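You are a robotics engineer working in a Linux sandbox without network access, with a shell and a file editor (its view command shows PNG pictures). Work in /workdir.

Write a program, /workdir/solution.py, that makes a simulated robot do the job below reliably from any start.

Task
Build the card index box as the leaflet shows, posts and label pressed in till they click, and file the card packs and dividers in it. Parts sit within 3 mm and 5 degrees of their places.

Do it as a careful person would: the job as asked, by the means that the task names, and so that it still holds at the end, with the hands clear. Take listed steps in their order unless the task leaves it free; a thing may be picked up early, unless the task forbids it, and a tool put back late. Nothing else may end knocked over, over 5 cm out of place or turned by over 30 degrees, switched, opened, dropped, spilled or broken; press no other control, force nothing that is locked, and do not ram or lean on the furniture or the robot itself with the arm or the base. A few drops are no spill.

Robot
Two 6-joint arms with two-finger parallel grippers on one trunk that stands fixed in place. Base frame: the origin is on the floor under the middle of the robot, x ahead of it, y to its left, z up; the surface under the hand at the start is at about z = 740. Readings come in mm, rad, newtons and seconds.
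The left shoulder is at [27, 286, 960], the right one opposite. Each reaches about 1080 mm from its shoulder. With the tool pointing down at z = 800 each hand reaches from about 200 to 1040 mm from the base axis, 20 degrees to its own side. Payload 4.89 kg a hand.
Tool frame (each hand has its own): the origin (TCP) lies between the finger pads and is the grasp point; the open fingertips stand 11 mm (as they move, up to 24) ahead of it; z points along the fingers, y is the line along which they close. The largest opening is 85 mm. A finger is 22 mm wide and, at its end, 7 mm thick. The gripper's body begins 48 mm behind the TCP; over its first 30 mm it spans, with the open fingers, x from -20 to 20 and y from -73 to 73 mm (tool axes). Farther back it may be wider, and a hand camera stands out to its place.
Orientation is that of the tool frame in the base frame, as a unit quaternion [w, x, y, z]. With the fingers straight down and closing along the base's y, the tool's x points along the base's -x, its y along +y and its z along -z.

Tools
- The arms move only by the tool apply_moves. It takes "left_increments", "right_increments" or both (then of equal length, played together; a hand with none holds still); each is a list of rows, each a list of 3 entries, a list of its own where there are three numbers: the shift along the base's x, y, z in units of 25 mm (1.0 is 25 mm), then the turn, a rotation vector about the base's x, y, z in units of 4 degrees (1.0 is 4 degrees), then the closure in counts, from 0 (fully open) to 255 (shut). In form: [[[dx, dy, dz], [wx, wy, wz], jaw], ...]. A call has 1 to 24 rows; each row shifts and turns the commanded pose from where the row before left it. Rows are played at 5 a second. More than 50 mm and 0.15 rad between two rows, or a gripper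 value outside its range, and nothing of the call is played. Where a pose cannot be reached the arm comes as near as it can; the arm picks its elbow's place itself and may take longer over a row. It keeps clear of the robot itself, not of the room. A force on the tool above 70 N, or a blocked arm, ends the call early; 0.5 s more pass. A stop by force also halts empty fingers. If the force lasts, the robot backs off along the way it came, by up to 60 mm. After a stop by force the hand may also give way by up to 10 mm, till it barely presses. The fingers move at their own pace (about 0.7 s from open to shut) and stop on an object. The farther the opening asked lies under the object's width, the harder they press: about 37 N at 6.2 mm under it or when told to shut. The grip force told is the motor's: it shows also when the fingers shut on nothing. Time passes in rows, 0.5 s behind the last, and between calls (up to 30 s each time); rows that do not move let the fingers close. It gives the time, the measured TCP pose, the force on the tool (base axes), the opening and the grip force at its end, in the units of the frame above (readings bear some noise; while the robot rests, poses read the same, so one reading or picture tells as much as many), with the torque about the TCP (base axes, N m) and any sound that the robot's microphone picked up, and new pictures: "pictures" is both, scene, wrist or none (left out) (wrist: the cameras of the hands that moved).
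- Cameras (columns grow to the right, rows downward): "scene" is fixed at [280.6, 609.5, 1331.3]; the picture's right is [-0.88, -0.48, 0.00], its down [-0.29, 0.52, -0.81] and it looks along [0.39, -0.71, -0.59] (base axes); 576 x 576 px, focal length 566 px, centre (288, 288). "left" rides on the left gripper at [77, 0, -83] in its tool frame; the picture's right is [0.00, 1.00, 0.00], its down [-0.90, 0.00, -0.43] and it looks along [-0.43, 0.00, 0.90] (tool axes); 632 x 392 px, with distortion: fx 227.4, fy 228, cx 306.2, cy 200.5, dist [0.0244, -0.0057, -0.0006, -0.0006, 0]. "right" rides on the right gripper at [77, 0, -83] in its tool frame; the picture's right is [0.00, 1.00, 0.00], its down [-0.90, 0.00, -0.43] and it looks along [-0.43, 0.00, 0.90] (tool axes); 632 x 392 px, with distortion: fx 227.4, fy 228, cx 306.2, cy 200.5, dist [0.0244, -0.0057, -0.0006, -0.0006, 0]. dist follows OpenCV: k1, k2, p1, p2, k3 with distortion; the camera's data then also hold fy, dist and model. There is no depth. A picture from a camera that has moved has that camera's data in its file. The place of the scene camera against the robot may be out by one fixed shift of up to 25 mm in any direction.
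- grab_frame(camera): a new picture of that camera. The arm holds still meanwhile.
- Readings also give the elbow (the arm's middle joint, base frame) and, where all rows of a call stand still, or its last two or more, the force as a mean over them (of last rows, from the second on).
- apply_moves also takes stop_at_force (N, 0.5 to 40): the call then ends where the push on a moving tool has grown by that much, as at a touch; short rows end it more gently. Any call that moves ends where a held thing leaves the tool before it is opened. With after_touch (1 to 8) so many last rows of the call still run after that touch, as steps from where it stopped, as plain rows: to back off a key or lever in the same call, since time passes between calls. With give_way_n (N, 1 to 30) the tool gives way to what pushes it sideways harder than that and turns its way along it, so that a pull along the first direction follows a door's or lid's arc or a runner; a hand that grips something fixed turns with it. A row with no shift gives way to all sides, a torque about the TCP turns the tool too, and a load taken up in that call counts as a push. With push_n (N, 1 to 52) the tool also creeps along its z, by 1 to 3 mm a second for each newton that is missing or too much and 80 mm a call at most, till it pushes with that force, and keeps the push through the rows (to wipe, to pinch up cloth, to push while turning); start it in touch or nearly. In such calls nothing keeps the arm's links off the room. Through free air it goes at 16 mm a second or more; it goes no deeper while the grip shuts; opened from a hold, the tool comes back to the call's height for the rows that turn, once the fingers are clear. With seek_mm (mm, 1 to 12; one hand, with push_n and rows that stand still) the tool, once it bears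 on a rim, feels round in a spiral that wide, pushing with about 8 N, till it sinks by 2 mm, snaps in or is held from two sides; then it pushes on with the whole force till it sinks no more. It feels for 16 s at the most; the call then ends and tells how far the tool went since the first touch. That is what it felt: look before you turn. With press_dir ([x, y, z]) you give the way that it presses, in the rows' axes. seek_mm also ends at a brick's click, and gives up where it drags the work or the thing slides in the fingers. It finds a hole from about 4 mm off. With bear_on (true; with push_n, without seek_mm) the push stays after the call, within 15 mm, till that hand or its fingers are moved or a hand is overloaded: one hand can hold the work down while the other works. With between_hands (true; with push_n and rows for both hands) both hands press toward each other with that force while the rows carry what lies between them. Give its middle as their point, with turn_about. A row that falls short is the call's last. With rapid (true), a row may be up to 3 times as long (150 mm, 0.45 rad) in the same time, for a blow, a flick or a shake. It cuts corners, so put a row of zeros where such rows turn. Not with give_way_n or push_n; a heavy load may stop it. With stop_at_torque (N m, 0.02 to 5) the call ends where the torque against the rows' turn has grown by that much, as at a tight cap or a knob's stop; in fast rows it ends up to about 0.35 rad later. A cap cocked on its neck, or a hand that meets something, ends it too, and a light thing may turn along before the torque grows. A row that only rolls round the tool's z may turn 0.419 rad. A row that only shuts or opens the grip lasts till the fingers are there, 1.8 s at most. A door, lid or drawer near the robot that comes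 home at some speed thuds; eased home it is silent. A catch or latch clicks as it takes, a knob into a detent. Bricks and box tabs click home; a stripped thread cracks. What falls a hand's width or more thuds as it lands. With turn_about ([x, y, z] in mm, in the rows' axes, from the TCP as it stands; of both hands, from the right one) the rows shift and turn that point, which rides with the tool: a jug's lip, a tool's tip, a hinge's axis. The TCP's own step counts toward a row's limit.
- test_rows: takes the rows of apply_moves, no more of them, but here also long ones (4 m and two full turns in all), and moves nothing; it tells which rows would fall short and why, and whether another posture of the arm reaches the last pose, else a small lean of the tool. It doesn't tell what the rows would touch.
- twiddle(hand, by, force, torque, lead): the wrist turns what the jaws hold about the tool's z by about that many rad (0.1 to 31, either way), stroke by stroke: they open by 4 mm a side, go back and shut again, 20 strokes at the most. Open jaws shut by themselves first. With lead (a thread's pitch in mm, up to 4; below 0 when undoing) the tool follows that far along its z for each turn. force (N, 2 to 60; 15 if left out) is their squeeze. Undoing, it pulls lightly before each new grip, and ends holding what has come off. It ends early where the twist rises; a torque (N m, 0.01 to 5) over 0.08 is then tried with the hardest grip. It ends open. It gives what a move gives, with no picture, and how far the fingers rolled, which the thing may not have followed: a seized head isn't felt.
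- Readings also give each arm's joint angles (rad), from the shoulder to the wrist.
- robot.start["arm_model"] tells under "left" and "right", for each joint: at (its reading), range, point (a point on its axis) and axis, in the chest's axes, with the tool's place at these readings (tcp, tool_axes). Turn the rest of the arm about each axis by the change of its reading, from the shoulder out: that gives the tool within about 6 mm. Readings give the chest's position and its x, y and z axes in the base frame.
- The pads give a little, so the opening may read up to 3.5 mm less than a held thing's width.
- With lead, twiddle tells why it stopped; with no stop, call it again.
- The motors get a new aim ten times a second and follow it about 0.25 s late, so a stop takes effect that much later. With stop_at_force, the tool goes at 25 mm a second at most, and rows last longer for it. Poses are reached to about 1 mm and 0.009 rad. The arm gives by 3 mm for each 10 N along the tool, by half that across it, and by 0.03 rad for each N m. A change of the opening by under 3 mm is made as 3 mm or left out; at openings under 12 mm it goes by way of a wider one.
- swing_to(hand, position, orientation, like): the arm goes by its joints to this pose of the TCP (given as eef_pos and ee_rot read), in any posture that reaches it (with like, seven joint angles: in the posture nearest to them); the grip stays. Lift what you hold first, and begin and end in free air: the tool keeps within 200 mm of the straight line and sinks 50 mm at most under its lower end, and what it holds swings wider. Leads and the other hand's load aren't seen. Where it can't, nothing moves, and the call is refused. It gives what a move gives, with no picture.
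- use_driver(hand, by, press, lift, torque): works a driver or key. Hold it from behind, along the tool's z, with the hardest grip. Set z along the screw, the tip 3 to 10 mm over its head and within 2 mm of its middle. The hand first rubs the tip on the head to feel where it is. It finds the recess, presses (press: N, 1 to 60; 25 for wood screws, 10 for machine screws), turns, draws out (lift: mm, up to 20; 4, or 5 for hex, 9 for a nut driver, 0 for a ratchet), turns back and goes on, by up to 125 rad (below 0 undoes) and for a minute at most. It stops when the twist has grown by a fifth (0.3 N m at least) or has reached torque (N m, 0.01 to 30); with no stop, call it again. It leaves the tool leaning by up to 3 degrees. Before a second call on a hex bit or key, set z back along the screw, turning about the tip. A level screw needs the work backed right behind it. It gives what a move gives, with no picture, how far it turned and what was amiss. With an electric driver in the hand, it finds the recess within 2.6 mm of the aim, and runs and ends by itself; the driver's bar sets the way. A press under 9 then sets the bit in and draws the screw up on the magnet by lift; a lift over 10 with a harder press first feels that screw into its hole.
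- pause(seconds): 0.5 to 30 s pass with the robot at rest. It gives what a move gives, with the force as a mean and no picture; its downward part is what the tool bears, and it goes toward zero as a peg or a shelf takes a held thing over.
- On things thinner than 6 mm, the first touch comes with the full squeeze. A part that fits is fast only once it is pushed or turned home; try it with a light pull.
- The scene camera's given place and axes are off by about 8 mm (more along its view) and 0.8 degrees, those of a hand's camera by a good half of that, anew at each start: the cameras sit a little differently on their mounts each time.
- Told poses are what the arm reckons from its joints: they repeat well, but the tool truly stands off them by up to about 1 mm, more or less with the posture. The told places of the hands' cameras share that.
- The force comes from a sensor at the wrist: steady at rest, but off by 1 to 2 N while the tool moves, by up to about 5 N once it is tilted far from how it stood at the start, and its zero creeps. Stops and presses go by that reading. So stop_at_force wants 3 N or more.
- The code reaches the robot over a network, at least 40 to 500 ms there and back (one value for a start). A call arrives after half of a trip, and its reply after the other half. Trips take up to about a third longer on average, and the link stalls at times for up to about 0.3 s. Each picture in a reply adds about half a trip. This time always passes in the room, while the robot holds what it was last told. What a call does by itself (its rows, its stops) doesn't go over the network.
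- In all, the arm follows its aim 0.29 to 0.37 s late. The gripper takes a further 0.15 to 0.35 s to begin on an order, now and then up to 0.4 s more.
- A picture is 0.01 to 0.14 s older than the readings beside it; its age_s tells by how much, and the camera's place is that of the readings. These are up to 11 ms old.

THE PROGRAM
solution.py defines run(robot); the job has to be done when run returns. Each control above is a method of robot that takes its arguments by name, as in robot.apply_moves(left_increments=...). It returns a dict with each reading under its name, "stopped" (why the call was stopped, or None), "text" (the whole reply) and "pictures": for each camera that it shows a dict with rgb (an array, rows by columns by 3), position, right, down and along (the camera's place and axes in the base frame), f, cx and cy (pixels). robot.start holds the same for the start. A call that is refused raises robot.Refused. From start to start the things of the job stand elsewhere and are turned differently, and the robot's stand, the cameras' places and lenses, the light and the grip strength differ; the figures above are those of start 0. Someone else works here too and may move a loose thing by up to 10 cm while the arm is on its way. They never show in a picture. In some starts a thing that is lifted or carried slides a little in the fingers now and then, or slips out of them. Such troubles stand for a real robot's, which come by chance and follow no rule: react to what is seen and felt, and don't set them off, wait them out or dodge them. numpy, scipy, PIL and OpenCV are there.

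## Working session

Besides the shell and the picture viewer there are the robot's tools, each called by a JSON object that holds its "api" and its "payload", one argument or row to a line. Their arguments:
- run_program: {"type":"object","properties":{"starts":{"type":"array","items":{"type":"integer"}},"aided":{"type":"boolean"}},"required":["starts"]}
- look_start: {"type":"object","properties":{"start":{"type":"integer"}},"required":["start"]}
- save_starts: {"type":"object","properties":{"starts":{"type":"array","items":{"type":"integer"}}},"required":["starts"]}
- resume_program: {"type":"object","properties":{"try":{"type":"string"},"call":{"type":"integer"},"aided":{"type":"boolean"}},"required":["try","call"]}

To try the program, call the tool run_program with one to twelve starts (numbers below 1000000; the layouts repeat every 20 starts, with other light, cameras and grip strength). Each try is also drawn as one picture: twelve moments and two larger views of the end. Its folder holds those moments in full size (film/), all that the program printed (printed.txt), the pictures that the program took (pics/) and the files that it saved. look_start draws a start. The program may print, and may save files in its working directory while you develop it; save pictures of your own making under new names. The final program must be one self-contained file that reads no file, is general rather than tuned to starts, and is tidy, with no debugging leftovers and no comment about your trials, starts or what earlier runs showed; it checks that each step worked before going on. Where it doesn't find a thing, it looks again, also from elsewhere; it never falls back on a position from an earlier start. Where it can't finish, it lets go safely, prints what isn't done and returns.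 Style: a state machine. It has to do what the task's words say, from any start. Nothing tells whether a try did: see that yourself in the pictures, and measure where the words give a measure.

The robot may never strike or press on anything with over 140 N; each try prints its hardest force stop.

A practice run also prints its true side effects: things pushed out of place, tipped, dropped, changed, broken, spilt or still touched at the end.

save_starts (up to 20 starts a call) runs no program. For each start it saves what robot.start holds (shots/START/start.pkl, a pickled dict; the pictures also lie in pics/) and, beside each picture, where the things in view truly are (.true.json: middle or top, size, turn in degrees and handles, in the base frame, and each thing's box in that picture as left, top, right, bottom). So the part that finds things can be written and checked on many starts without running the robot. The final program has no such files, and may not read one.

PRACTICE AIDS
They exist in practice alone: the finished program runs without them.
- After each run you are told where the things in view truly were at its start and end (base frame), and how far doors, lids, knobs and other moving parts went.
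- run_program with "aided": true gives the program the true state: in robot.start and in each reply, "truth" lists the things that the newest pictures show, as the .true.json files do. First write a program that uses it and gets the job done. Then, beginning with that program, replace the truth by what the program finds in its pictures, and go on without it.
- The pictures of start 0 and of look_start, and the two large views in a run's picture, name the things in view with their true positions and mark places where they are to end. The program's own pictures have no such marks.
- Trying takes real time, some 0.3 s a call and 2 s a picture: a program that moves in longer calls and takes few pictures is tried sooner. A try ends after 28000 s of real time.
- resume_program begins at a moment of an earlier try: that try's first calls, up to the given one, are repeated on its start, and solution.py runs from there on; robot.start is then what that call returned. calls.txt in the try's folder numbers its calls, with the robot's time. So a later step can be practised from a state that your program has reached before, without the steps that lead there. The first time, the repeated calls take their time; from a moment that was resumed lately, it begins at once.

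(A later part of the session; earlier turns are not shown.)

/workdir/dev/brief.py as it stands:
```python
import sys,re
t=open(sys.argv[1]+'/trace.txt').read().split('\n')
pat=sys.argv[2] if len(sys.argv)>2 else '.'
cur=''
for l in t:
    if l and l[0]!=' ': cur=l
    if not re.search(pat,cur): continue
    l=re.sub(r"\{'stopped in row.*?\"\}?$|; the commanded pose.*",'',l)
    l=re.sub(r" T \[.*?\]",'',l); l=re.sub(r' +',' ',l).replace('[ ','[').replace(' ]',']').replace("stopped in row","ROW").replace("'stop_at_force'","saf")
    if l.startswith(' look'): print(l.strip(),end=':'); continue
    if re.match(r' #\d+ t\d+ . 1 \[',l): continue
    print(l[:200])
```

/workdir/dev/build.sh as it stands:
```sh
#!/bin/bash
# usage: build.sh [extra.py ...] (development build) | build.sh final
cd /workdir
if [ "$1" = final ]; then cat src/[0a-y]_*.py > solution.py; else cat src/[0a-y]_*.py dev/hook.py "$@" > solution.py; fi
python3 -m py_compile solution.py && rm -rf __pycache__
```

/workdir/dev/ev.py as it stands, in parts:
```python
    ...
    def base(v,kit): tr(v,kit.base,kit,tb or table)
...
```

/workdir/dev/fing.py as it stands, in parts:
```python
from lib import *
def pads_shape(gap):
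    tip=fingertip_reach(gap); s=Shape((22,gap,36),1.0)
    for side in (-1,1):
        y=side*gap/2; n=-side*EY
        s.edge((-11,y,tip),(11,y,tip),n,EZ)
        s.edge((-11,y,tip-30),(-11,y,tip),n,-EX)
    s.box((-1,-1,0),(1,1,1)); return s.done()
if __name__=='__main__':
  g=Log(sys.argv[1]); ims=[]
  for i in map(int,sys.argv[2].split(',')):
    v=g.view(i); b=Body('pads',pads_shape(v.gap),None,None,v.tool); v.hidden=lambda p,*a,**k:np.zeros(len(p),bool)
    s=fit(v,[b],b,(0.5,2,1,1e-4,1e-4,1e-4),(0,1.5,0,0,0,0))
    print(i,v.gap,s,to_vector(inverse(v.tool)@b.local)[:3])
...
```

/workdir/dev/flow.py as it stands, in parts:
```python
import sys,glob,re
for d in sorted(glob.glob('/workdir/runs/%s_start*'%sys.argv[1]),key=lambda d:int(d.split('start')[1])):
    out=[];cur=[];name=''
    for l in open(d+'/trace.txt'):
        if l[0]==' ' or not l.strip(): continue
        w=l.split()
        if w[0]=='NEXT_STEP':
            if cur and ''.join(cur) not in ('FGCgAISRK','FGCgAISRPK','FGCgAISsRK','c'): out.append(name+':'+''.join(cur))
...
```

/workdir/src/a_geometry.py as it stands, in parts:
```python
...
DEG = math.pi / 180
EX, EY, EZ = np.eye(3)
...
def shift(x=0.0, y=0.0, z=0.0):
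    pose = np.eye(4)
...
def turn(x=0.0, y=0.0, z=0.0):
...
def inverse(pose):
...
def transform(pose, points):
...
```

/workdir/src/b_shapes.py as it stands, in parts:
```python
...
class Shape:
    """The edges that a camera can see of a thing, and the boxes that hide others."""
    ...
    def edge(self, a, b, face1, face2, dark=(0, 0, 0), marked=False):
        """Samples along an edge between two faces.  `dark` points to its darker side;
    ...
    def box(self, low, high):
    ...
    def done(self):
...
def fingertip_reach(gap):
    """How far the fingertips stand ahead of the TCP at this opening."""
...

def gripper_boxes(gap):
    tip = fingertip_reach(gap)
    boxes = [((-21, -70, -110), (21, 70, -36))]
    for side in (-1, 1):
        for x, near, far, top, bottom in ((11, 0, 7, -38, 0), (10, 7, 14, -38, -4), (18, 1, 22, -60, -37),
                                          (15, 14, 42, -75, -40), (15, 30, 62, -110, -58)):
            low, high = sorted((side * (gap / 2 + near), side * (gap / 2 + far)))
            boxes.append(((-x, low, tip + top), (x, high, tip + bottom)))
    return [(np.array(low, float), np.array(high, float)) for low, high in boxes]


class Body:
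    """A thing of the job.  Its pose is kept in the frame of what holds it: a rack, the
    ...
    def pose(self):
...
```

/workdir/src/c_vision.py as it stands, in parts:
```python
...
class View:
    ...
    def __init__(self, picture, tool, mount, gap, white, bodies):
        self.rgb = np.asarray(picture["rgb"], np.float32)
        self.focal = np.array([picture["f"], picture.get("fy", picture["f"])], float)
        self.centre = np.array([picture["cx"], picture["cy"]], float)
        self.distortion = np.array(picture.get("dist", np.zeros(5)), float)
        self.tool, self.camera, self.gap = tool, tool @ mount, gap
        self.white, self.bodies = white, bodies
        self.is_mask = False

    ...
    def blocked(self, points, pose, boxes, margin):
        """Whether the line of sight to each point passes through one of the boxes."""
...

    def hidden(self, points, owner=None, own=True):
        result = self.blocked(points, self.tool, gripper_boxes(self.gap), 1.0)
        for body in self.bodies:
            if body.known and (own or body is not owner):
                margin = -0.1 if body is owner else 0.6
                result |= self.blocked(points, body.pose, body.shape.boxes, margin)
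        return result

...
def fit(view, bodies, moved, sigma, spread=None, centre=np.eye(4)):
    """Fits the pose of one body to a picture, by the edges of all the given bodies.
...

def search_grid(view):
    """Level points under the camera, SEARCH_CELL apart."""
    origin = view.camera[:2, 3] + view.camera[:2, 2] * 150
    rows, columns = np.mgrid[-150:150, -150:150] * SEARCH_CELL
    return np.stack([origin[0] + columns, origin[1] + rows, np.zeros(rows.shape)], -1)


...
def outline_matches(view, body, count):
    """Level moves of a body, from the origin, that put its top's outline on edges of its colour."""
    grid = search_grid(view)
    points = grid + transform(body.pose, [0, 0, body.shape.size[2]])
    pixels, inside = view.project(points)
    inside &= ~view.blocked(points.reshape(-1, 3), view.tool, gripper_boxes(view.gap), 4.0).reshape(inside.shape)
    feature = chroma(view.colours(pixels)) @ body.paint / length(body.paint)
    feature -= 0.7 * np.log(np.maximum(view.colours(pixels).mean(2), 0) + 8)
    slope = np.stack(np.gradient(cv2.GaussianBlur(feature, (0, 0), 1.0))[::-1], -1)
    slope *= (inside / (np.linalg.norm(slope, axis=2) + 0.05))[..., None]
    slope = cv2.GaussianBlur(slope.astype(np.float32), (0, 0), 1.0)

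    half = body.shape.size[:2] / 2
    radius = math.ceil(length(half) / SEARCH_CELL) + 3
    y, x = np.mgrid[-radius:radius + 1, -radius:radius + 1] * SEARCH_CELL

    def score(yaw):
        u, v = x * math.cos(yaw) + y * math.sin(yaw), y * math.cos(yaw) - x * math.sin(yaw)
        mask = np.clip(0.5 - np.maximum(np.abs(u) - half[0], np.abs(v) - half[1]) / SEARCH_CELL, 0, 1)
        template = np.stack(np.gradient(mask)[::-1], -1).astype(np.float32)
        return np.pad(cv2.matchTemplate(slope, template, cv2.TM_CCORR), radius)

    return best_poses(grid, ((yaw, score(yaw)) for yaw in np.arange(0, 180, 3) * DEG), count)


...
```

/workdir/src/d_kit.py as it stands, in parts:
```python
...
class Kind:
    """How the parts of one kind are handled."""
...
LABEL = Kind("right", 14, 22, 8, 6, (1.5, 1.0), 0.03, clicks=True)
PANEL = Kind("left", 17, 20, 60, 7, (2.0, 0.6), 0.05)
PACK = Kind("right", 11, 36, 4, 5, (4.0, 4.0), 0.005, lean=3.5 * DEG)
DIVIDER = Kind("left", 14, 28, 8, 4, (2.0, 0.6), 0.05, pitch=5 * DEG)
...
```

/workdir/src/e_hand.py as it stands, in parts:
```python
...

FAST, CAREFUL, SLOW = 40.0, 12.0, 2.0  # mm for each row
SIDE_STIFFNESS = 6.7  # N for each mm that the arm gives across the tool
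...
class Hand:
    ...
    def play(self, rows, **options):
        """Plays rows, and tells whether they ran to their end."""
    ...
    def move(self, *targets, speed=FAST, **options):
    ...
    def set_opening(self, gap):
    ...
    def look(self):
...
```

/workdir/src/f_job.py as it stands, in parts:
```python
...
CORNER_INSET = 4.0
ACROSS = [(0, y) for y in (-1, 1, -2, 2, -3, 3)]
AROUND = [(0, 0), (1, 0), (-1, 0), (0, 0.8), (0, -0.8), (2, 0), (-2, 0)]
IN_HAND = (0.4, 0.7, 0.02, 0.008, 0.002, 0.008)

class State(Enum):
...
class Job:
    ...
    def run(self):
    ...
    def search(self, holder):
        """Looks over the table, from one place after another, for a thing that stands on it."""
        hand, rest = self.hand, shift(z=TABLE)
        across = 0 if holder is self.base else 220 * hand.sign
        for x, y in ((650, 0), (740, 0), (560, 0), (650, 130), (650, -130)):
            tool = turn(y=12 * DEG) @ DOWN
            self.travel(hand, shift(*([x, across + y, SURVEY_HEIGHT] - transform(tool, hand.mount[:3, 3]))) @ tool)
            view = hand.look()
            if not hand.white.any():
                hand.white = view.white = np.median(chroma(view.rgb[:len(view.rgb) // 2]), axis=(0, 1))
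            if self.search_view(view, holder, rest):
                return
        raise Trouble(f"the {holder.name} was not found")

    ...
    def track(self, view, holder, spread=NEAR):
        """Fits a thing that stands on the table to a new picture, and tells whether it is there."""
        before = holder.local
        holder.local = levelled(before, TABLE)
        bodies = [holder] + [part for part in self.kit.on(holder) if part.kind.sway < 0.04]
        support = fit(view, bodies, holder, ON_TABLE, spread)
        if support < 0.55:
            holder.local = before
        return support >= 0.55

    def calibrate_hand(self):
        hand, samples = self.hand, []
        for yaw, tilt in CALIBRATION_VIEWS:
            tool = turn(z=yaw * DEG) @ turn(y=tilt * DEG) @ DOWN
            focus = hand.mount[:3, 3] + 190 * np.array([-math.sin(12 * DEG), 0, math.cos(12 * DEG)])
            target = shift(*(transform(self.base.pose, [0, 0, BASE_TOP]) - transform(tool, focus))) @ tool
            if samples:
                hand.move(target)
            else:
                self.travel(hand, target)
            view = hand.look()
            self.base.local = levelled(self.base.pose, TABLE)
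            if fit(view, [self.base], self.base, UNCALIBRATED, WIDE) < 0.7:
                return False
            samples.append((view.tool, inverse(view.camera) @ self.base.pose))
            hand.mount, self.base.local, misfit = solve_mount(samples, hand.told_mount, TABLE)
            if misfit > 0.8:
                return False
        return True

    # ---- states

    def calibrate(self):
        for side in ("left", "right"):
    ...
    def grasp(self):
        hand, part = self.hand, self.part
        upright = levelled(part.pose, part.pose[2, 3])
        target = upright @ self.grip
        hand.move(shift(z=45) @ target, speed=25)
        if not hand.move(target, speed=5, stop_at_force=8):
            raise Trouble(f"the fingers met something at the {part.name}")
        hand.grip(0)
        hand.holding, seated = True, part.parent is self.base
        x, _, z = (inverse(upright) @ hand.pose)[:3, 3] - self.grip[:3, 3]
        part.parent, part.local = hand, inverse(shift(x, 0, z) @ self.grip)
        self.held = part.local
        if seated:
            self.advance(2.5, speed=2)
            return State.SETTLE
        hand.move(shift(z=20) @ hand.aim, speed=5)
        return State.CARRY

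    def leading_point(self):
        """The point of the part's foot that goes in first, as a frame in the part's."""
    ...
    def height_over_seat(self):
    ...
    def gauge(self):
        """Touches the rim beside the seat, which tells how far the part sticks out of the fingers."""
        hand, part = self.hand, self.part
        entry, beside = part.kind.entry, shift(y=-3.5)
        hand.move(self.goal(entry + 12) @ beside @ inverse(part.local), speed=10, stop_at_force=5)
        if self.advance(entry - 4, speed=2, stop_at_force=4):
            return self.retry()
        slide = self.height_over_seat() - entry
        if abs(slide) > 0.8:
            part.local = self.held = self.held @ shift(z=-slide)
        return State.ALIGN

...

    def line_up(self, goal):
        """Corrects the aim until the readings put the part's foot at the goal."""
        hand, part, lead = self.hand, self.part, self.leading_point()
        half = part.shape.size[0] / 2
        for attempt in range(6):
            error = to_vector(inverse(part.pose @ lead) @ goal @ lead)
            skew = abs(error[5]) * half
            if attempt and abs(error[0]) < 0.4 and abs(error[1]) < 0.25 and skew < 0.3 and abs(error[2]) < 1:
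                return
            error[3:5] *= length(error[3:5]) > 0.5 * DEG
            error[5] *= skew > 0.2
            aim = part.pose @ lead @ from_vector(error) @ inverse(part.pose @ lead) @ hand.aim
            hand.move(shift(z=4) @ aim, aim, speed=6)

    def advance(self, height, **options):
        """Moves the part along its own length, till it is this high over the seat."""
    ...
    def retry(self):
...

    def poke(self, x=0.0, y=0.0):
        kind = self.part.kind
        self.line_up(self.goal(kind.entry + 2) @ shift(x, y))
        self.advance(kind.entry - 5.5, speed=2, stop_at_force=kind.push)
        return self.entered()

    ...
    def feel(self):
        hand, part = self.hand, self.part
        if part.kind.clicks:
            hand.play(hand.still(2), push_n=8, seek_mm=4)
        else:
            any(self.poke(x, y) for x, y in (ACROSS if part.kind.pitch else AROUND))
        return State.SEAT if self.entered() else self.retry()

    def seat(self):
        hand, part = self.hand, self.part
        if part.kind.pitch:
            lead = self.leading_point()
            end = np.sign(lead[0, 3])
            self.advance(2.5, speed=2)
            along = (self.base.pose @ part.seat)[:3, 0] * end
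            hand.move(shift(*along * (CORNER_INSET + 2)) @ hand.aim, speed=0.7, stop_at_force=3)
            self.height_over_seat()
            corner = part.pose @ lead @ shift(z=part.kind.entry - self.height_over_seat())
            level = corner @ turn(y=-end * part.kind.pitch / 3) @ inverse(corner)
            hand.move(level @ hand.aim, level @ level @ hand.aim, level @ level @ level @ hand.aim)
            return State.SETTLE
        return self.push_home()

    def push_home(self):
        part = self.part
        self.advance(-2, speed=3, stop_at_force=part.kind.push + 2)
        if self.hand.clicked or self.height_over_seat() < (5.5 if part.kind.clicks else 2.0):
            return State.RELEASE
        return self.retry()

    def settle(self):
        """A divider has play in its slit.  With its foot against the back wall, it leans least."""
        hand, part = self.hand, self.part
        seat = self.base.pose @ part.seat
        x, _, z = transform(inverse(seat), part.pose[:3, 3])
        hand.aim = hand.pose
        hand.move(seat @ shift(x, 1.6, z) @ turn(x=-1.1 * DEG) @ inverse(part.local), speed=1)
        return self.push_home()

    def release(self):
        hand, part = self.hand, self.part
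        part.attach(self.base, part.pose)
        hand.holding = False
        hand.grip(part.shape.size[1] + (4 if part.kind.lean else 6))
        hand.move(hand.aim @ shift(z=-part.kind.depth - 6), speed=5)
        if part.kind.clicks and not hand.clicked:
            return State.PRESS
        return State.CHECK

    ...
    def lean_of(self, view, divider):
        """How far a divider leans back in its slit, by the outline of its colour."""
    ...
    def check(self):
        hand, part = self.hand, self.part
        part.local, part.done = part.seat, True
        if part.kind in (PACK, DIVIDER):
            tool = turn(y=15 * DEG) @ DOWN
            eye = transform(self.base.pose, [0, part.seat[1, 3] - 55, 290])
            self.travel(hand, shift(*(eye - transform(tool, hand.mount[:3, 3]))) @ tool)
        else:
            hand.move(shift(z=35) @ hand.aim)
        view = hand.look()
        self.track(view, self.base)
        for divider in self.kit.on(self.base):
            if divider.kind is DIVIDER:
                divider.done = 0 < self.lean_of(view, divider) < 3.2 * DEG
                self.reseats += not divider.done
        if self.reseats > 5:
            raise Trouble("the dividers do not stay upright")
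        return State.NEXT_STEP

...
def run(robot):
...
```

```bash
cd /workdir; python3 - <<'EOF'
import re
def sub(f,a,b,n=1):
    s=open(f).read(); assert s.count(a)>=1,(f,a); open(f,'w').write(s.replace(a,b) if n==0 else s.replace(a,b,n))
sub('src/b_shapes.py','''def gripper_boxes(gap):''','''def pads_shape(gap):
    """The outlines of the fingers' inner faces, in the tool's frame."""
    shape, tip = Shape((22, gap, 37), 1.0), fingertip_reach(gap)
    for side in (-1, 1):
        corner = (-11, side * gap / 2, tip)
        shape.edge(corner, corner + 22 * EX, -side * EY, EZ)
        shape.edge(corner, corner - 30 * EZ, -side * EY, -EX)
    shape.box((0, 0, 0), (0, 0, 0))
    return shape.done()


def gripper_boxes(gap):''')
sub('src/c_vision.py','''    def hidden(self, points, owner=None, own=True):
        result = self.blocked(points, self.tool, gripper_boxes(self.gap), 1.0)''','''    def hidden(self, points, owner=None, own=True):
        result = self.blocked(points, self.tool, self.gripper, 1.0)''')
sub('src/c_vision.py','''self.tool, self.camera, self.gap = tool, tool @ mount, gap''','''self.tool, self.camera, self.gap, self.gripper = tool, tool @ mount, gap, gripper_boxes(gap)''')
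sub('src/c_vision.py','''view.tool, gripper_boxes(view.gap), 4.0)''','''view.tool, view.gripper, 4.0)''')
sub('src/c_vision.py','''def search_grid(view):''','''def finger_offset(view):
    """How far the middle between the open fingers is seen beside the tool's axis."""
    view = copy.copy(view)
    view.gripper, view.bodies = [], []
    pads = Body("pads", pads_shape(view.gap), local=view.tool)
    fit(view, [pads], pads, (0.5, 2, 1, 1e-4, 1e-4, 1e-4), (0, 1.5, 0, 0, 0, 0))
    return (inverse(view.tool) @ pads.pose)[1, 3]


def search_grid(view):''')
sub('src/d_kit.py','PACK = Kind("right", 11, 36, 4, 5, (4.0, 4.0), 0.005, lean=3.5 * DEG)','PACK = Kind("right", 10, 36, 4, 5, (2.0, 2.0), 0.005, lean=7 * DEG)')
sub('src/d_kit.py','PANEL = Kind("left", 17, 20, 60, 7,','PANEL = Kind("left", 17, 20, 60, 4,')
f='src/f_job.py'
sub(f,'IN_HAND = (0.4, 0.7, 0.02, 0.008, 0.002, 0.008)','IN_HAND = (0.4, 0.05, 0.02, 0.0005, 0.002, 0.0005)')
sub(f,'''ACROSS = [(0, y) for y in (-1, 1, -2, 2, -3, 3)]
AROUND = [(0, 0), (1, 0), (-1, 0), (0, 0.8), (0, -0.8), (2, 0), (-2, 0)]''','''ACROSS = [(0, y, 0) for y in (-1, 1, -2, 2)]
AROUND = [(0, 0, 0), (0.8, 0, 0), (-0.8, 0, 0), (0, 0.5, 0), (0, -0.5, 0), (0, 0, 0.5), (0, 0, -0.5), (1.6, 0, 0), (-1.6, 0, 0)]''')
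sub(f,'''        across = 0 if holder is self.base else 220 * hand.sign
''','''        across = 0 if holder is self.base else 220 * hand.sign
        if not hand.holding:
            hand.set_opening(85)
''')
sub(f,'''        if support < 0.55:
            holder.local = before
        return support >= 0.55''','''        found = support > (0.55 if holder is self.base else 0.45)
        if not found:
            holder.local = before
        return found''')
sub(f,'''        hand, samples = self.hand, []
''','''        hand, samples, views = self.hand, [], []
''')
sub(f,'''            if misfit > 0.8:
                return False
        return True''','''            if misfit > 0.8:
                return False
            views.append(view)
        for view in views:
            view.camera = view.tool @ hand.mount
        hand.mount = shift(y=-np.median([finger_offset(view) for view in views])) @ hand.mount
        return True''')
sub(f,'''        hand.move(self.goal(entry + 12) @ beside @ inverse(part.local), speed=10, stop_at_force=5)
        if self.advance(entry - 4, speed=2, stop_at_force=4):''','''        hand.move(self.goal(entry + 16) @ beside @ inverse(part.local), speed=10, stop_at_force=5)
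        self.line_up(self.goal(entry + 12) @ beside, 0.6)
        if self.advance(entry - 4, speed=GENTLE, stop_at_force=4):''')
sub(f,'''    def line_up(self, goal):''','''    def line_up(self, goal, tolerance=0.25):''')
sub(f,'''            if attempt and abs(error[0]) < 0.4 and abs(error[1]) < 0.25 and skew < 0.3 and abs(error[2]) < 1:''','''            if attempt and max(abs(error[0]) / 1.5, abs(error[1]), skew, abs(error[2]) / 4) < tolerance:''')
sub(f,'''    def poke(self, x=0.0, y=0.0):
        kind = self.part.kind
        self.line_up(self.goal(kind.entry + 2) @ shift(x, y))
        self.advance(kind.entry - 5.5, speed=2, stop_at_force=kind.push)''','''    def poke(self, x=0.0, y=0.0, skew=0.0):
        kind = self.part.kind
        self.line_up(self.goal(kind.entry + 2) @ shift(x, y) @ turn(z=2 * skew / self.part.shape.size[0]))
        self.advance(kind.entry - 5.5, speed=GENTLE, stop_at_force=kind.push)''')
sub(f,'any(self.poke(x, y) for x, y in (ACROSS if part.kind.pitch else AROUND))','any(self.poke(*offset) for offset in (ACROSS if part.kind.pitch else AROUND))')
s=open(f).read()
a=s.index('    def seat(self):'); b=s.index('    def release(self):')
s=s[:a]+'''    def seat(self):
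        hand, part = self.hand, self.part
        if part.kind.pitch:
            lead = self.leading_point()
            end = np.sign(lead[0, 3])
            self.advance(2.5, speed=2)
            along = (self.base.pose @ part.seat)[:3, 0] * end
            hand.move(shift(*along * (CORNER_INSET + 1.5)) @ hand.aim, speed=0.5, stop_at_force=3)
            corner = part.pose @ lead @ shift(z=part.kind.entry - self.height_over_seat())
            level = corner @ turn(y=-end * part.kind.pitch / 3) @ inverse(corner)
            hand.move(level @ hand.aim, level @ level @ hand.aim, level @ level @ level @ hand.aim)
        if self.height_over_seat() > 8:
            self.advance(4, speed=3, stop_at_force=9)
        self.advance(-2, speed=1, stop_at_force=part.kind.push + 2)
        if not hand.clicked and self.height_over_seat() > (5.5 if part.kind.clicks else 2.0):
            return self.retry()
        return State.SETTLE if part.kind in (PACK, DIVIDER) else State.RELEASE

    def settle(self):
        """Packs and dividers have play.  A pack is left at the front of its bay.  A divider slides away
        unless it is left all but upright, against the back wall of its slit."""
        hand, part = self.hand, self.part
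        if not self.track(hand.look(), self.base):
            return self.retry()
        seat, lead = self.base.pose @ part.seat, self.leading_point()
        x = transform(inverse(seat), part.pose[:3, 3])[0]
        if part.kind is PACK:
            goal = seat @ shift(x, -1.0, 0.3) @ lead @ turn(x=part.kind.lean) @ inverse(lead)
        else:
            goal = seat @ shift(x, 2.0, 0.5) @ turn(x=0.3 * DEG)
        target = goal @ inverse(part.local)
        hand.move(target, speed=1)
        for _ in range(5):
            error = target[:3, 3] - hand.pose[:3, 3]
            if abs(error @ seat[:3, 1]) < 0.35 and abs(error[2]) < 0.6:
                break
            hand.move(shift(*error) @ hand.aim, speed=1)
        return State.RELEASE

'''+s[b:]
open(f,'w').write(s)
sub(f,"            self.advance(2.5, speed=2)\n            return State.SETTLE","            return State.SETTLE")
sub('src/e_hand.py','FAST, CAREFUL, SLOW = 40.0, 12.0, 2.0','FAST, CAREFUL, GENTLE = 40.0, 12.0, 0.7')
sub(f,"divider.done = 0 < self.lean_of(view, divider) < 3.2 * DEG","divider.done = -1 * DEG < self.lean_of(view, divider) < 3.2 * DEG")
EOF
cat > dev/x5.py <<'EOF'

def _DEV(job):
    for p in job.kit.parts:
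        if p.kind not in (PACK, DIVIDER): p.done = True
    job.run()
EOF
dev/build.sh dev/x5.py
```

```text
(no output)
```

{"api": "run_program", "payload": {
  "starts": [7,10,11,19],
  "aided": true
}}

```text
start 7: the program ran to its end; ended at 510 s after 243 calls; force stops 0; side effects: none; picture: runs/018_start7/film.png
truly, at the start (base frame, mm): index box base middle [717.0, -81.0, 748.0], turned -117.0 degrees; long box panel middle [580.0, 155.0, 775.0], turned -90.0 degrees; short box panel middle [622.0, 155.0, 775.0], turned -90.0 degrees; long box panel middle [664.0, 155.0, 775.0], turned -90.0 degrees; short box panel middle [706.0, 155.0, 775.0], turned -90.0 degrees; red divider middle [745.0, 155.0, 795.0], turned -90.0 degrees; blue divider middle [787.0, 155.0, 795.0], turned -90.0 degrees; green divider middle [829.0, 155.0, 795.0], turned -90.0 degrees; pink card pack middle [819.0, -315.0, 784.0], turned -90.0 degrees; blue card pack middle [763.0, -315.0, 784.0], turned -90.0 degrees; green card pack middle [707.0, -315.0, 784.0], turned -90.0 degrees; grooved corner post middle [645.0, -249.0, 780.0], turned -90.0 degrees; grooved corner post middle [645.0, -293.0, 780.0], turned -90.0 degrees; grooved corner post middle [645.0, -337.0, 780.0], turned -90.0 degrees; grooved corner post middle [645.0, -381.0, 780.0], turned -90.0 degrees; brass label holder middle [587.0, -315.0, 763.0], turned -90.0 degrees
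truly, at the end (base frame, mm): index box base middle [716.0, -81.0, 748.0], turned -117.0 degrees; long box panel middle [580.0, 155.0, 775.0], turned -90.0 degrees; short box panel middle [622.0, 155.0, 775.0], turned -90.0 degrees; long box panel middle [664.0, 155.0, 775.0], turned -90.0 degrees; short box panel middle [706.0, 155.0, 775.0], turned -90.0 degrees; red divider middle [680.0, -63.0, 797.0], turned -117.0 degrees; blue divider middle [711.0, -79.0, 797.0], turned -118.0 degrees; green divider middle [744.0, -96.0, 797.0], turned -117.0 degrees; pink card pack middle [695.0, -70.0, 790.0], turned -118.0 degrees; blue card pack middle [727.0, -86.0, 790.0], turned -117.0 degrees; green card pack middle [758.0, -103.0, 790.0], turned -117.0 degrees; grooved corner post middle [645.0, -249.0, 780.0], turned -90.0 degrees; grooved corner post middle [645.0, -293.0, 780.0], turned -90.0 degrees; grooved corner post middle [645.0, -337.0, 780.0], turned -90.0 degrees; grooved corner post middle [645.0, -381.0, 780.0], turned -90.0 degrees; brass label holder middle [587.0, -315.0, 763.0], turned -90.0 degrees
cpu 20 s, 243 calls, 55 looks

start 10: the program ran to its end; ended at 501 s after 248 calls; force stops 0; side effects: none; picture: runs/018_start10/film.png
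truly, at the start (base frame, mm): index box base middle [681.0, -61.0, 748.0], turned -94.0 degrees; long box panel middle [580.0, 205.0, 775.0], turned -90.0 degrees; short box panel middle [622.0, 205.0, 775.0], turned -90.0 degrees; long box panel middle [664.0, 205.0, 775.0], turned -90.0 degrees; short box panel middle [706.0, 205.0, 775.0], turned -90.0 degrees; red divider middle [745.0, 205.0, 795.0], turned -90.0 degrees; blue divider middle [787.0, 205.0, 795.0], turned -90.0 degrees; green divider middle [829.0, 205.0, 795.0], turned -90.0 degrees; pink card pack middle [819.0, -265.0, 784.0], turned -90.0 degrees; blue card pack middle [763.0, -265.0, 784.0], turned -90.0 degrees; green card pack middle [707.0, -265.0, 784.0], turned -90.0 degrees; grooved corner post middle [645.0, -199.0, 780.0], turned -90.0 degrees; grooved corner post middle [645.0, -243.0, 780.0], turned -90.0 degrees; grooved corner post middle [645.0, -287.0, 780.0], turned -90.0 degrees; grooved corner post middle [645.0, -331.0, 780.0], turned -90.0 degrees; brass label holder middle [587.0, -265.0, 763.0], turned -90.0 degrees
truly, at the end (base frame, mm): index box base middle [681.0, -61.0, 748.0], turned -94.0 degrees; long box panel middle [580.0, 205.0, 775.0], turned -90.0 degrees; short box panel middle [622.0, 205.0, 775.0], turned -90.0 degrees; long box panel middle [664.0, 205.0, 775.0], turned -90.0 degrees; short box panel middle [706.0, 205.0, 775.0], turned -90.0 degrees; red divider middle [642.0, -58.0, 797.0], turned -94.0 degrees; blue divider middle [676.0, -61.0, 797.0], turned -94.0 degrees; green divider middle [712.0, -63.0, 797.0], turned -94.0 degrees; pink card pack middle [656.0, -59.0, 790.0], turned -94.0 degrees; blue card pack middle [692.0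, -61.0, 790.0], turned -94.0 degrees; green card pack middle [728.0, -63.0, 790.0], turned -94.0 degrees; grooved corner post middle [645.0, -199.0, 780.0], turned -90.0 degrees; grooved corner post middle [645.0, -243.0, 780.0], turned -90.0 degrees; grooved corner post middle [645.0, -287.0, 780.0], turned -90.0 degrees; grooved corner post middle [645.0, -331.0, 780.0], turned -90.0 degrees; brass label holder middle [587.0, -265.0, 763.0], turned -90.0 degrees
Stopped: the dividers do not stay upright.
cpu 20 s, 248 calls, 56 looks

start 11: the program ran to its end; ended at 1887 s after 671 calls; force stops 0; side effects: index divider green is still touched; picture: runs/018_start11/film.png
truly, at the start (base frame, mm): index box base middle [669.0, 14.0, 748.0], turned 178.0 degrees; long box panel middle [530.0, 255.0, 775.0], turned -90.0 degrees; short box panel middle [572.0, 255.0, 775.0], turned -90.0 degrees; long box panel middle [614.0, 255.0, 775.0], turned -90.0 degrees; short box panel middle [656.0, 255.0, 775.0], turned -90.0 degrees; red divider middle [695.0, 255.0, 795.0], turned -90.0 degrees; blue divider middle [737.0, 255.0, 795.0], turned -90.0 degrees; green divider middle [779.0, 255.0, 795.0], turned -90.0 degrees; pink card pack middle [769.0, -215.0, 784.0], turned -90.0 degrees; blue card pack middle [713.0, -215.0, 784.0], turned -90.0 degrees; green card pack middle [657.0, -215.0, 784.0], turned -90.0 degrees; grooved corner post middle [595.0, -149.0, 780.0], turned -90.0 degrees; grooved corner post middle [595.0, -193.0, 780.0], turned -90.0 degrees; grooved corner post middle [595.0, -237.0, 780.0], turned -90.0 degrees; grooved corner post middle [595.0, -281.0, 780.0], turned -90.0 degrees; brass label holder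 middle [537.0, -215.0, 763.0], turned -90.0 degrees
truly, at the end (base frame, mm): index box base middle [669.0, 15.0, 748.0], turned 178.0 degrees; long box panel middle [529.0, 255.0, 775.0], turned -90.0 degrees; short box panel middle [571.0, 255.0, 775.0], turned -90.0 degrees; long box panel middle [613.0, 255.0, 775.0], turned -90.0 degrees; short box panel middle [655.0, 255.0, 775.0], turned -90.0 degrees; red divider middle [693.0, 255.0, 795.0], turned -90.0 degrees; blue divider middle [734.0, 255.0, 795.0], turned -90.0 degrees; green divider middle [666.0, -12.0, 834.0], turned 178.0 degrees; pink card pack middle [769.0, -215.0, 784.0], turned -90.0 degrees; blue card pack middle [713.0, -215.0, 784.0], turned -90.0 degrees; green card pack middle [668.0, -32.0, 790.0], turned 178.0 degrees; grooved corner post middle [595.0, -149.0, 780.0], turned -90.0 degrees; grooved corner post middle [595.0, -193.0, 780.0], turned -90.0 degrees; grooved corner post middle [595.0, -237.0, 780.0], turned -90.0 degrees; grooved corner post middle [595.0, -281.0, 780.0], turned -90.0 degrees; brass label holder middle [537.0, -215.0, 763.0], turned -90.0 degrees
Stopped: the green divider does not go in.
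cpu 128 s, 671 calls, 306 looks

start 19: the program ran to its end; ended at 548 s after 232 calls; force stops 0; side effects: none; picture: runs/018_start19/film.png
truly, at the start (base frame, mm): index box base middle [732.0, -54.0, 748.0], turned -166.0 degrees; long box panel middle [630.0, 205.0, 775.0], turned -90.0 degrees; short box panel middle [672.0, 205.0, 775.0], turned -90.0 degrees; long box panel middle [714.0, 205.0, 775.0], turned -90.0 degrees; short box panel middle [756.0, 205.0, 775.0], turned -90.0 degrees; red divider middle [795.0, 205.0, 795.0], turned -90.0 degrees; blue divider middle [837.0, 205.0, 795.0], turned -90.0 degrees; green divider middle [879.0, 205.0, 795.0], turned -90.0 degrees; pink card pack middle [869.0, -265.0, 784.0], turned -90.0 degrees; blue card pack middle [813.0, -265.0, 784.0], turned -90.0 degrees; green card pack middle [757.0, -265.0, 784.0], turned -90.0 degrees; grooved corner post middle [695.0, -199.0, 780.0], turned -90.0 degrees; grooved corner post middle [695.0, -243.0, 780.0], turned -90.0 degrees; grooved corner post middle [695.0, -287.0, 780.0], turned -90.0 degrees; grooved corner post middle [695.0, -331.0, 780.0], turned -90.0 degrees; brass label holder middle [637.0, -265.0, 763.0], turned -90.0 degrees
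truly, at the end (base frame, mm): index box base middle [732.0, -53.0, 748.0], turned -166.0 degrees; long box panel middle [630.0, 205.0, 775.0], turned -90.0 degrees; short box panel middle [672.0, 205.0, 775.0], turned -90.0 degrees; long box panel middle [714.0, 205.0, 775.0], turned -90.0 degrees; short box panel middle [756.0, 205.0, 775.0], turned -90.0 degrees; red divider middle [795.0, 205.0, 795.0], turned -90.0 degrees; blue divider middle [731.0, -50.0, 797.0], turned -167.0 degrees; green divider middle [739.0, -83.0, 797.0], turned -167.0 degrees; pink card pack middle [726.0, -29.0, 790.0], turned -167.0 degrees; blue card pack middle [735.0, -64.0, 790.0], turned -167.0 degrees; green card pack middle [743.0, -99.0, 790.0], turned -166.0 degrees; grooved corner post middle [695.0, -199.0, 780.0], turned -90.0 degrees; grooved corner post middle [695.0, -243.0, 780.0], turned -90.0 degrees; grooved corner post middle [695.0, -287.0, 780.0], turned -90.0 degrees; grooved corner post middle [695.0, -331.0, 780.0], turned -90.0 degrees; brass label holder middle [637.0, -265.0, 763.0], turned -90.0 degrees
Stopped: the dividers do not stay upright.
cpu 20 s, 232 calls, 56 looks
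```

```bash
cd /workdir; python3 dev/flow.py 018 | cut -c1-700; for s in 7 10 19; do echo "== $s"; grep -E '^(CHECK)|  lean ' runs/018_start$s/trace.txt | awk '{if($1=="CHECK")printf "\n%s %s:",$2,$3; else printf "  %s %s (%s)",$2,$4,$NF}'; echo; done; python3 dev/brief.py runs/018_start11 'green divider' | cut -c1-170 | head -50
```

```text
7 red divider:FGsRK | red divider:FGsRK | red divider:FGsRK | red divider:end || cpu 20 s, 243 calls, 55 looks
10 green pack:FG(lost)FGCgAISsRK | green divider:FGsRK | green divider:FGsRK | red divider:FGsRK || Stopped: the dividers do not stay upright. cpu 20 s, 248 calls, 56 looks
11 green divider:FGC(lost)FGC(lost)FFFFFFFFFFFFFFFFFFFFFFFFFFFFFFFFFFFFFFFFFFFFFFFFFFFFFFFFFFFFFFFFFFFFFFFFFFFFFFFFFFFFFFFFFFFFFFFFFFFFFFFFFFFFFFFFFFFFFFFFFFFFFFFFFFFFGCgCgCgCgCgCg || Stopped: the green divider does not go in. cpu 128 s, 671 calls, 306 looks
19 green divider:FGsRK | blue divider:FGsRK | blue divider:FGsRK | blue divider:FGsRK | blue divider:FGsRK || Stopped: the dividers do not stay upright. cpu 20 s, 232 calls, 56 looks
== 7

green pack:
green divider:  green 1.00 (])
blue pack:  green 0.75 (])
blue divider:  green 1.50 (])  blue 0.25 (])
pink pack:  green 1.25 (])  blue 0.25 (])
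red divider:  green 1.25 (])  blue 0.50 (])  red 4.25 (])
red divider:  green 1.25 (])  blue 0.50 (])  red 3.75 (])
red divider:  green 1.25 (])  blue 0.50 (])  red 3.75 (])
red divider:  green 1.25 (])  blue 0.50 (])  red 2.75 (])
== 10

green pack:
green divider:  green 4.00 (])
green divider:  green 1.00 (])
blue pack:  green 1.00 (])
blue divider:  green 1.25 (])  blue 1.00 (])
pink pack:  green 2.00 (])  blue 1.00 (])
red divider:  green -7.00 (])  blue 0.75 (])  red 3.75 (])
green divider:  green 1.00 (])  blue 1.50 (])  red 3.75 (])
red divider:  green -5.25 (])  blue 0.75 (])  red 3.75 (])
== 19

green pack:
green divider:  green 2.75 (])
blue pack:  green 4.25 (])
green divider:  green 0.75 (])
blue divider:  green 0.75 (])  blue 4.25 (])
blue divider:  green 0.75 (])  blue 2.75 (])
pink pack:  green 0.75 (])  blue 4.00 (])
blue divider:  green 1.25 (])  blue 4.25 (])
blue divider:  green 1.00 (])  blue 4.25 (])
blue divider:  green 1.25 (])  blue 4.25 (])
FIND green divider
 #61 t125 l 8 [708.5 217. 1046.7] e [0.41 -0.16 0.01] F [-0.6 0.4 -0.5] gap 85.3 0.0 
look 20: fit panel rack 8 sup 0.64 [10.11 -0.18 -4.93 2.07 -0.33 0.1]
 fit panel rack 8 sup 0.64 [-10.86 -0.18 -4.94 2.07 -0.35 0.1]
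 fit panel rack 8 sup 0.47 [14.39 -2.58 -10.73 -1.84 0.61 2.38]
 #63 t133 l 17 [732.5 288.4 899.8] e [1. 0.14 0.87] F [-0.7 0.2 0.3] gap 27.9 0.0 
look 21: fit panel rack 1 sup 0.69 [-0.08 -0.61 0.02 0. 0. -0.61]
 fit green divider 1 sup 0.71 [-1.55 -0.87 -0. 3.33 -0. -0.59]
 -> truth [-1.4 1.7 -0. 1.1 2.] base [-0. 0.1 0. -0.1 0.]
GRASP green divider
 #65 t135 l 4 [779.9 211.7 898.3] e [0.64 0.07 -0.65] F [-0.3 0.1 0.] gap 27.9 0.0 
 #66 t138 l 9 {saf: 8} [780.2 211.9 853.9] e [0.94 0.27 -0.05] F [-0.6 0.2 0.3] gap 27.9 0.0 
 #67 t140 l 4 [780. 211.9 854.] e [0.74 0.27 0.05] F [-0.5 0.1 -0.1] gap 2.0 28.5 
 #68 t142 l 4 [779.9 211.8 873.8] e [0.64 0.17 -0.15] F [-0.6 -0.1 -0.3] gap 2.0 27.6 
CARRY green divider
 #69 t143 l 18 [780.5 211.7 967.5] e [169.19 224.16 -7.05] F [-0.4 0.4 -0.5] gap 0.0 27.8 ROW 3 (left hand): the held thing left the tool; {'ROW 3 (left hand)': 'the held
LOST green divider
FIND green divider
 #70 t145 l 7 [731.2 287.9 899.2] e [-0.06 0.37 0.25] F [0.1 0.2 0.2] gap 27.9 0.1 
look 22: fit panel rack 1 sup 0.67 [-1.26 -0.37 0. 0. 0. 0.31]
 fit green divider 1 sup 0.67 [-0.79 0.66 -0. -2.88 0. -1.3]
 -> truth [-0.3 1.3 0.1 1.5 5.] base [-0. 0.1 0. -0.1 0.]
GRASP green divider
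 #72 t148 l 4 [780.4 212.1 898.2] e [0.26 -0.72 -0.73] F [-0.8 0.3 0.] gap 27.9 0.0 
 #73 t150 l 9 {saf: 8} [781.1 212.1 853.8] e [0.96 -0.72 -0.13] F [-0.4 0.1 0.2] gap 27.9 0.1 
 #74 t152 l 4 [781. 212.1 853.8] e [0.86 -0.72 -0.13] F [-0.9 0. -0.1] gap 2.0 28.2 
 #75 t154 l 4 [780.5 212.2 873.6] e [0.36 -0.62 -0.33] F [-0.3 -0.2 -0.8] gap 2.0 27.7 
CARRY green divider
 #76 t156 l 18 [742.2 160.9 974.6] e [131.88 173.33 0.05] F [-0.4 0.3 -0.4] gap 0.0 28.2 ROW 7 (left hand): the held thing left the tool; {'heard': 'thud', 'ROW 7 (left h
LOST green divider
FIND green divider
 #77 t159 l 7 [730.4 289.1 898.7] e [-0.31 -0.1 -0.23] F [-0.3 0. 0.4] gap 27.9 0.1 
look 23: fit panel rack 1 sup 0.66 [0.6 -0.33 0.01 0. 0. -0.14]
 fit green divider 1 sup 0.39 [-1.02 0.38 0. 3.56 -0. -0.1]
 #79 t164 l 17 [709.8 217.3 1045.9] e [1.71 0.14 -0.79] F [-0.2 0.6 -0.7] gap 85.3 0.0 
look 24: fit green divider 1 sup 0.50 [-13.67 3.32 2.52 -0.14 0.13 2.62]
 fit green divider 1 sup 0.52 [4.45 4.05 4.22 -0.1 0.11 2.72]
 fit green divider 1 sup 0.39 [1.07 2.35 1.74 0.01 0.09 -2.85]
 -> truth [10.8 3.1 10. -1.7 34.] base [-0. 0.1 0. -0.1 0.]
FIND green divider
 #81 t171 l 18 [706.4 198.6 893.] e [-0.94 0.6 0.07] F [0. 0.1 0.2] gap 27.5 0.0 
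look 25: fit green divider 1 sup 0.31 [-6.88 -1.79 -0. -0. -0. 3.44]
 #83 t176 l 18 [708.5 218. 1046.3] e [0.41 0.84 -0.39] F [-0.6 0.7 0.] gap 85.3 0.1 
look 26: fit green divider 1 sup 0.51 [-11.6 4.49 2.14 -0.11 0.14 3.53]
 fit green divider 1 sup 0.52 [6.54 4.88 2.43 -0.12 0.17 6.23]
 fit green divider 1 sup 0.42 [-16.39 3.7 -0.55 -0.2 0.15 -1.83]
 -> truth [10.9 3.7 10. -2.2 34.] base [-0. 0.1 0. -0.1 0.]
FIND green divider
 #85 t183 l 18 [708. 198. 892.2] e [-0.34 0.43 -0.73] F [-0.5 -0.3 -0.2] gap 27.9 0.1 
look 27: fit green divider 1 sup 0.36 [3.3 -2.06 -0. -0. -0. 3.37]Traceback (most recent call last):
  File "/workdir/dev/brief.py", line 12, in <module>
    print(l[:200])
    ~~~~~^^^^^^^^^
BrokenPipeError: [Errno 32] Broken pipe
```

```bash
cd /workdir; for s in 7 10 19; do echo "== $s"; awk '/^SETTLE .* divider/{p=1;n=$2;print $0; next} /^CHECK/{p=0} p&&/#|off seat|fit base/{print} /  lean /&&$2==n&&!d[NR]{if(q){print;q=0}} /^RELEASE .* divider/{q=1}' runs/018_start$s/trace.txt | sed -E 's/ +/ /g; s/gap.*//; s/#[0-9]+ t[0-9]+ . //' | cut -c1-130 | awk '/^SETTLE/{print; next} /^ 1 \[/{l=$0; next} /^ [0-9] \[/{h[++k]=$0; next} /fit base/{f=$0;next} /off seat/{print f; print h[k-2]; print; k=0; next} {print}' ; done
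```

```text
== 7
SETTLE green divider
 fit base 2 sup 0.92 [ 0.42 0.14 -0.05 0. 0. -0.01]
 2 [ 724.3 -134.2 855.7] e [ 0.69 1.62 -1.02] F [-0.2 4.5 3.1] T [ 0.26 -0.02 -0.02] 
 -> off seat [ 1.07 1.4 0.38 -0.1 0.34 0.23]
 lean green divider 1.00 sup 0.86 0.62 [ 0.6 -0.5 0. 0.5 1. ]
SETTLE blue divider
 fit base 3 sup 0.80 [ 0.11 0.07 -0.07 0.01 -0. 0.03]
 2 [711.6 -78.6 855.7] e [ 0.42 1.4 -0.42] F [-1.5 1.1 3.4] T [-0.18 0.07 -0.06] 
 -> off seat [ 0.78 0.83 0.08 -0.17 -0.03 0.04]
 lean blue divider 0.25 sup 0.93 0.46 [ 0. -0.1 0. -0.5 1. ]
SETTLE red divider
 fit base 4 sup 0.81 [-0.38 -0.23 -0.12 0.01 -0. -0.16]
 2 [699.4 -23.9 856. ] e [ 0.6 0.82 -0.32] F [-1.7 -1.9 4.5] T [-0.07 0.14 0.02] 
 -> off seat [-0.07 1.42 0.13 -0.12 0.07 0.09]
 lean red divider 4.25 sup 0.87 0.64 [-0.4 0.2 0.2 0.6 4. ]
SETTLE red divider
 fit base 4 sup 0.78 [-0.57 0.27 -0.12 0.01 -0. -0.14]
 2 [699.2 -24.4 856.6] e [0.46 0.91 0.25] F [-2. 0.5 0.6] T [-0.04 -0.01 0.02] 
 -> off seat [ 0.7 1.34 0.82 -0.07 -0.1 0.07]
 lean red divider 3.75 sup 0.93 0.42 [-0.5 0.3 0.1 0.6 4. ]
SETTLE red divider
 fit base 4 sup 0.83 [-0.45 -0.21 -0.12 0.01 -0. -0.16]
 2 [697.9 -25.7 856. ] e [-0.17 1.03 0.93] F [-0.2 0.9 1.5] T [-0.01 0.08 0.01] 
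 -> off seat [1.45 1.83 0.59 0.27 0.24 0.26]
 lean red divider 3.75 sup 0.91 0.29 [1. 0.1 0.1 0.6 4. ]
SETTLE red divider
 fit base 4 sup 0.65 [-0.3 -0.12 -0.12 0.01 -0. -0.22]
 2 [699.1 -24.7 856.2] e [0.98 0.89 0.82] F [-0.2 2.8 -0.7] T [-0.03 -0.18 -0.01] 
 -> off seat [ 0.72 1.76 0.41 -0.11 0.06 0.4 ]
 lean red divider 2.75 sup 0.92 0.24 [ 0.5 -0.5 0.1 0.6 3. ]
== 10
SETTLE green divider
 fit base 2 sup 0.84 [ 0.38 -0.16 -0. 0. -0. -0.04]

 -> off seat [ 0.55 1.74 0.2 0.24 -0.06 -0.02]
 lean green divider 4.00 sup 0.83 0.77 [ 1.4 0.4 0.1 -0.1 4. ]
SETTLE green divider
 fit base 2 sup 0.86 [ 0.4 -0.17 -0. 0. 0. -0.08]
 2 [ 709.1 -104.5 856.5] e [-0.32 0.73 -0.1 ] F [-1.9 -0.1 -0.3] T [ 0.07 0.14 -0.04] 
 -> off seat [-0.06 1.61 0.78 0. -0.16 0.04]
 lean green divider 1.00 sup 0.76 0.66 [ 0.7 -0.4 -0. -0.2 1. ]
SETTLE blue divider
 fit base 3 sup 0.72 [ 0.34 -0.01 -0.01 0. -0. 0.05]
 2 [675.4 -60.6 855.8] e [-1.59 0.22 -0.85] F [-1.7 -0.6 2.7] T [-0.23 0.07 0.01] 
 -> off seat [ 0.76 1.93 0.22 0.16 0.03 -0.11]
 lean blue divider 1.00 sup 0.91 0.65 [ 1.2 0.8 0. -0.2 1. ]
SETTLE red divider
 fit base 4 sup 0.77 [-0.07 -0.15 -0.07 0.01 -0. -0.08]

 -> off seat [-0.54 0.78 0.02 -0.24 -0.07 0.14]
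 lean red divider 3.75 sup 0.84 0.49 [-0.5 0.7 0.1 -0.1 4. ]
SETTLE green divider
 fit base 4 sup 0.75 [ 0.09 -0.19 0.01 0. -0. -0.04]
 2 [ 709.4 -103.8 856.3] e [-0.09 0.78 0.18] F [-2.7 0.9 -0.2] T [ 0.07 0.06 -0.04] 
 -> off seat [-0.14 1.81 0.38 0.08 -0.08 -0.1 ]
 lean green divider 1.00 sup 0.68 0.32 [ 1. 0.5 -0. -0.1 1. ]
SETTLE red divider
 fit base 4 sup 0.80 [ 0.19 0.24 -0.05 0. -0. -0.04]
 2 [642.8 -15.7 856.2] e [-1.22 -0.11 -0.15] F [-1. 0.8 1.6] T [-0.06 0.22 -0.08] 
 -> off seat [ 0.82 1.31 0.62 -0. 0. 0.09]
 lean red divider 3.75 sup 0.80 0.24 [ 0.8 0.4 0.1 -0.1 4. ]
== 19
SETTLE green divider
 fit base 2 sup 0.97 [-0.11 -0.06 0.01 0. -0. -0.02]
 2 [699. -93. 856.3] e [-0.29 -0.19 -0.39] F [-0.4 1. 4.1] T [ 0.04 0.16 -0.01] 
 -> off seat [0.55 1.86 0.27 0.25 0.23 0.23]
 lean green divider 2.75 sup 0.85 0.70 [ 0.9 -0.9 0. 0.7 2. ]
SETTLE green divider
 fit base 3 sup 0.91 [-0.36 -0.38 0.01 0. -0. 0.03]
 2 [699.1 -92.7 856.1] e [ 0.61 -0.18 -0.58] F [-0.8 1.1 1.2] T [ 0.01 -0.04 0. ] 
 -> off seat [ 0.5 1.41 -0.15 -0.13 -0.1 0.11]
 lean green divider 0.75 sup 0.82 0.54 [ 0.4 -1.1 -0. -0.3 1. ]
SETTLE blue divider
 fit base 3 sup 0.89 [ 0.2 -0.14 -0.01 0.01 -0. -0. ]
 2 [730.3 -48.5 856. ] e [-0.35 -0.5 -0.34] F [-1.4 1.1 5.1] T [ 0.11 -0.11 0.05] 
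 -> off seat [ 0.64 1.71 0.16 0.1 -0.09 0.11]
 lean blue divider 4.25 sup 0.92 0.93 [ 1. -0.3 0.1 -0.3 4. ]
SETTLE blue divider
 fit base 3 sup 0.87 [-0.31 0.07 0.01 0. -0. 0.09]
 2 [731. -47.5 855.5] e [-0.5 0.53 -0.37] F [-1. 1. 0.7] T [ 0.05 -0.02 0.05] 
 -> off seat [-0.17 1.88 0.53 0.24 0.09 0.1 ]
 lean blue divider 2.75 sup 0.91 0.58 [ 0.8 -0.2 0.1 -0.3 3. ]
SETTLE blue divider
 fit base 4 sup 0.80 [-0.37 -0.09 0.01 0.01 -0. 0.09]
 2 [731.7 -47.5 855.7] e [-0.37 0.16 0.03] F [-0.5 1. 0.5] T [-0.03 -0.03 0.05] 
 -> off seat [ 0.24 1.2 0.53 0. 0.11 -0. ]
 lean blue divider 4.25 sup 0.88 0.88 [ 0.7 -0.5 0.1 -0.3 4. ]
SETTLE blue divider
 fit base 4 sup 0.80 [-0.29 0.03 0.01 0.01 -0. 0.12]
 2 [731.3 -47.4 856. ] e [ 0.02 0.51 -0.28] F [-0.4 0.9 0.8] T [-0.03 -0.08 0.02] 
 -> off seat [ 0.35 1.49 0.61 -0.14 -0.1 0.08]
 lean blue divider 4.25 sup 0.89 0.91 [ 0.8 -0.3 0.1 -0.3 4. ]
SETTLE blue divider
 fit base 4 sup 0.75 [-0.2 -0.49 0.05 0. -0. 0.1 ]
 2 [731.5 -47.1 855.8] e [ 0.06 0.6 -0.49] F [-0.8 0.7 0.9] T [ 0.09 -0.02 -0.06] 
 -> off seat [0.79 2.24 0.31 0.25 0.2 0.21]
 lean blue divider 4.25 sup 0.80 0.76 [ 0.8 -0.4 0.1 -0.3 4. ]
```

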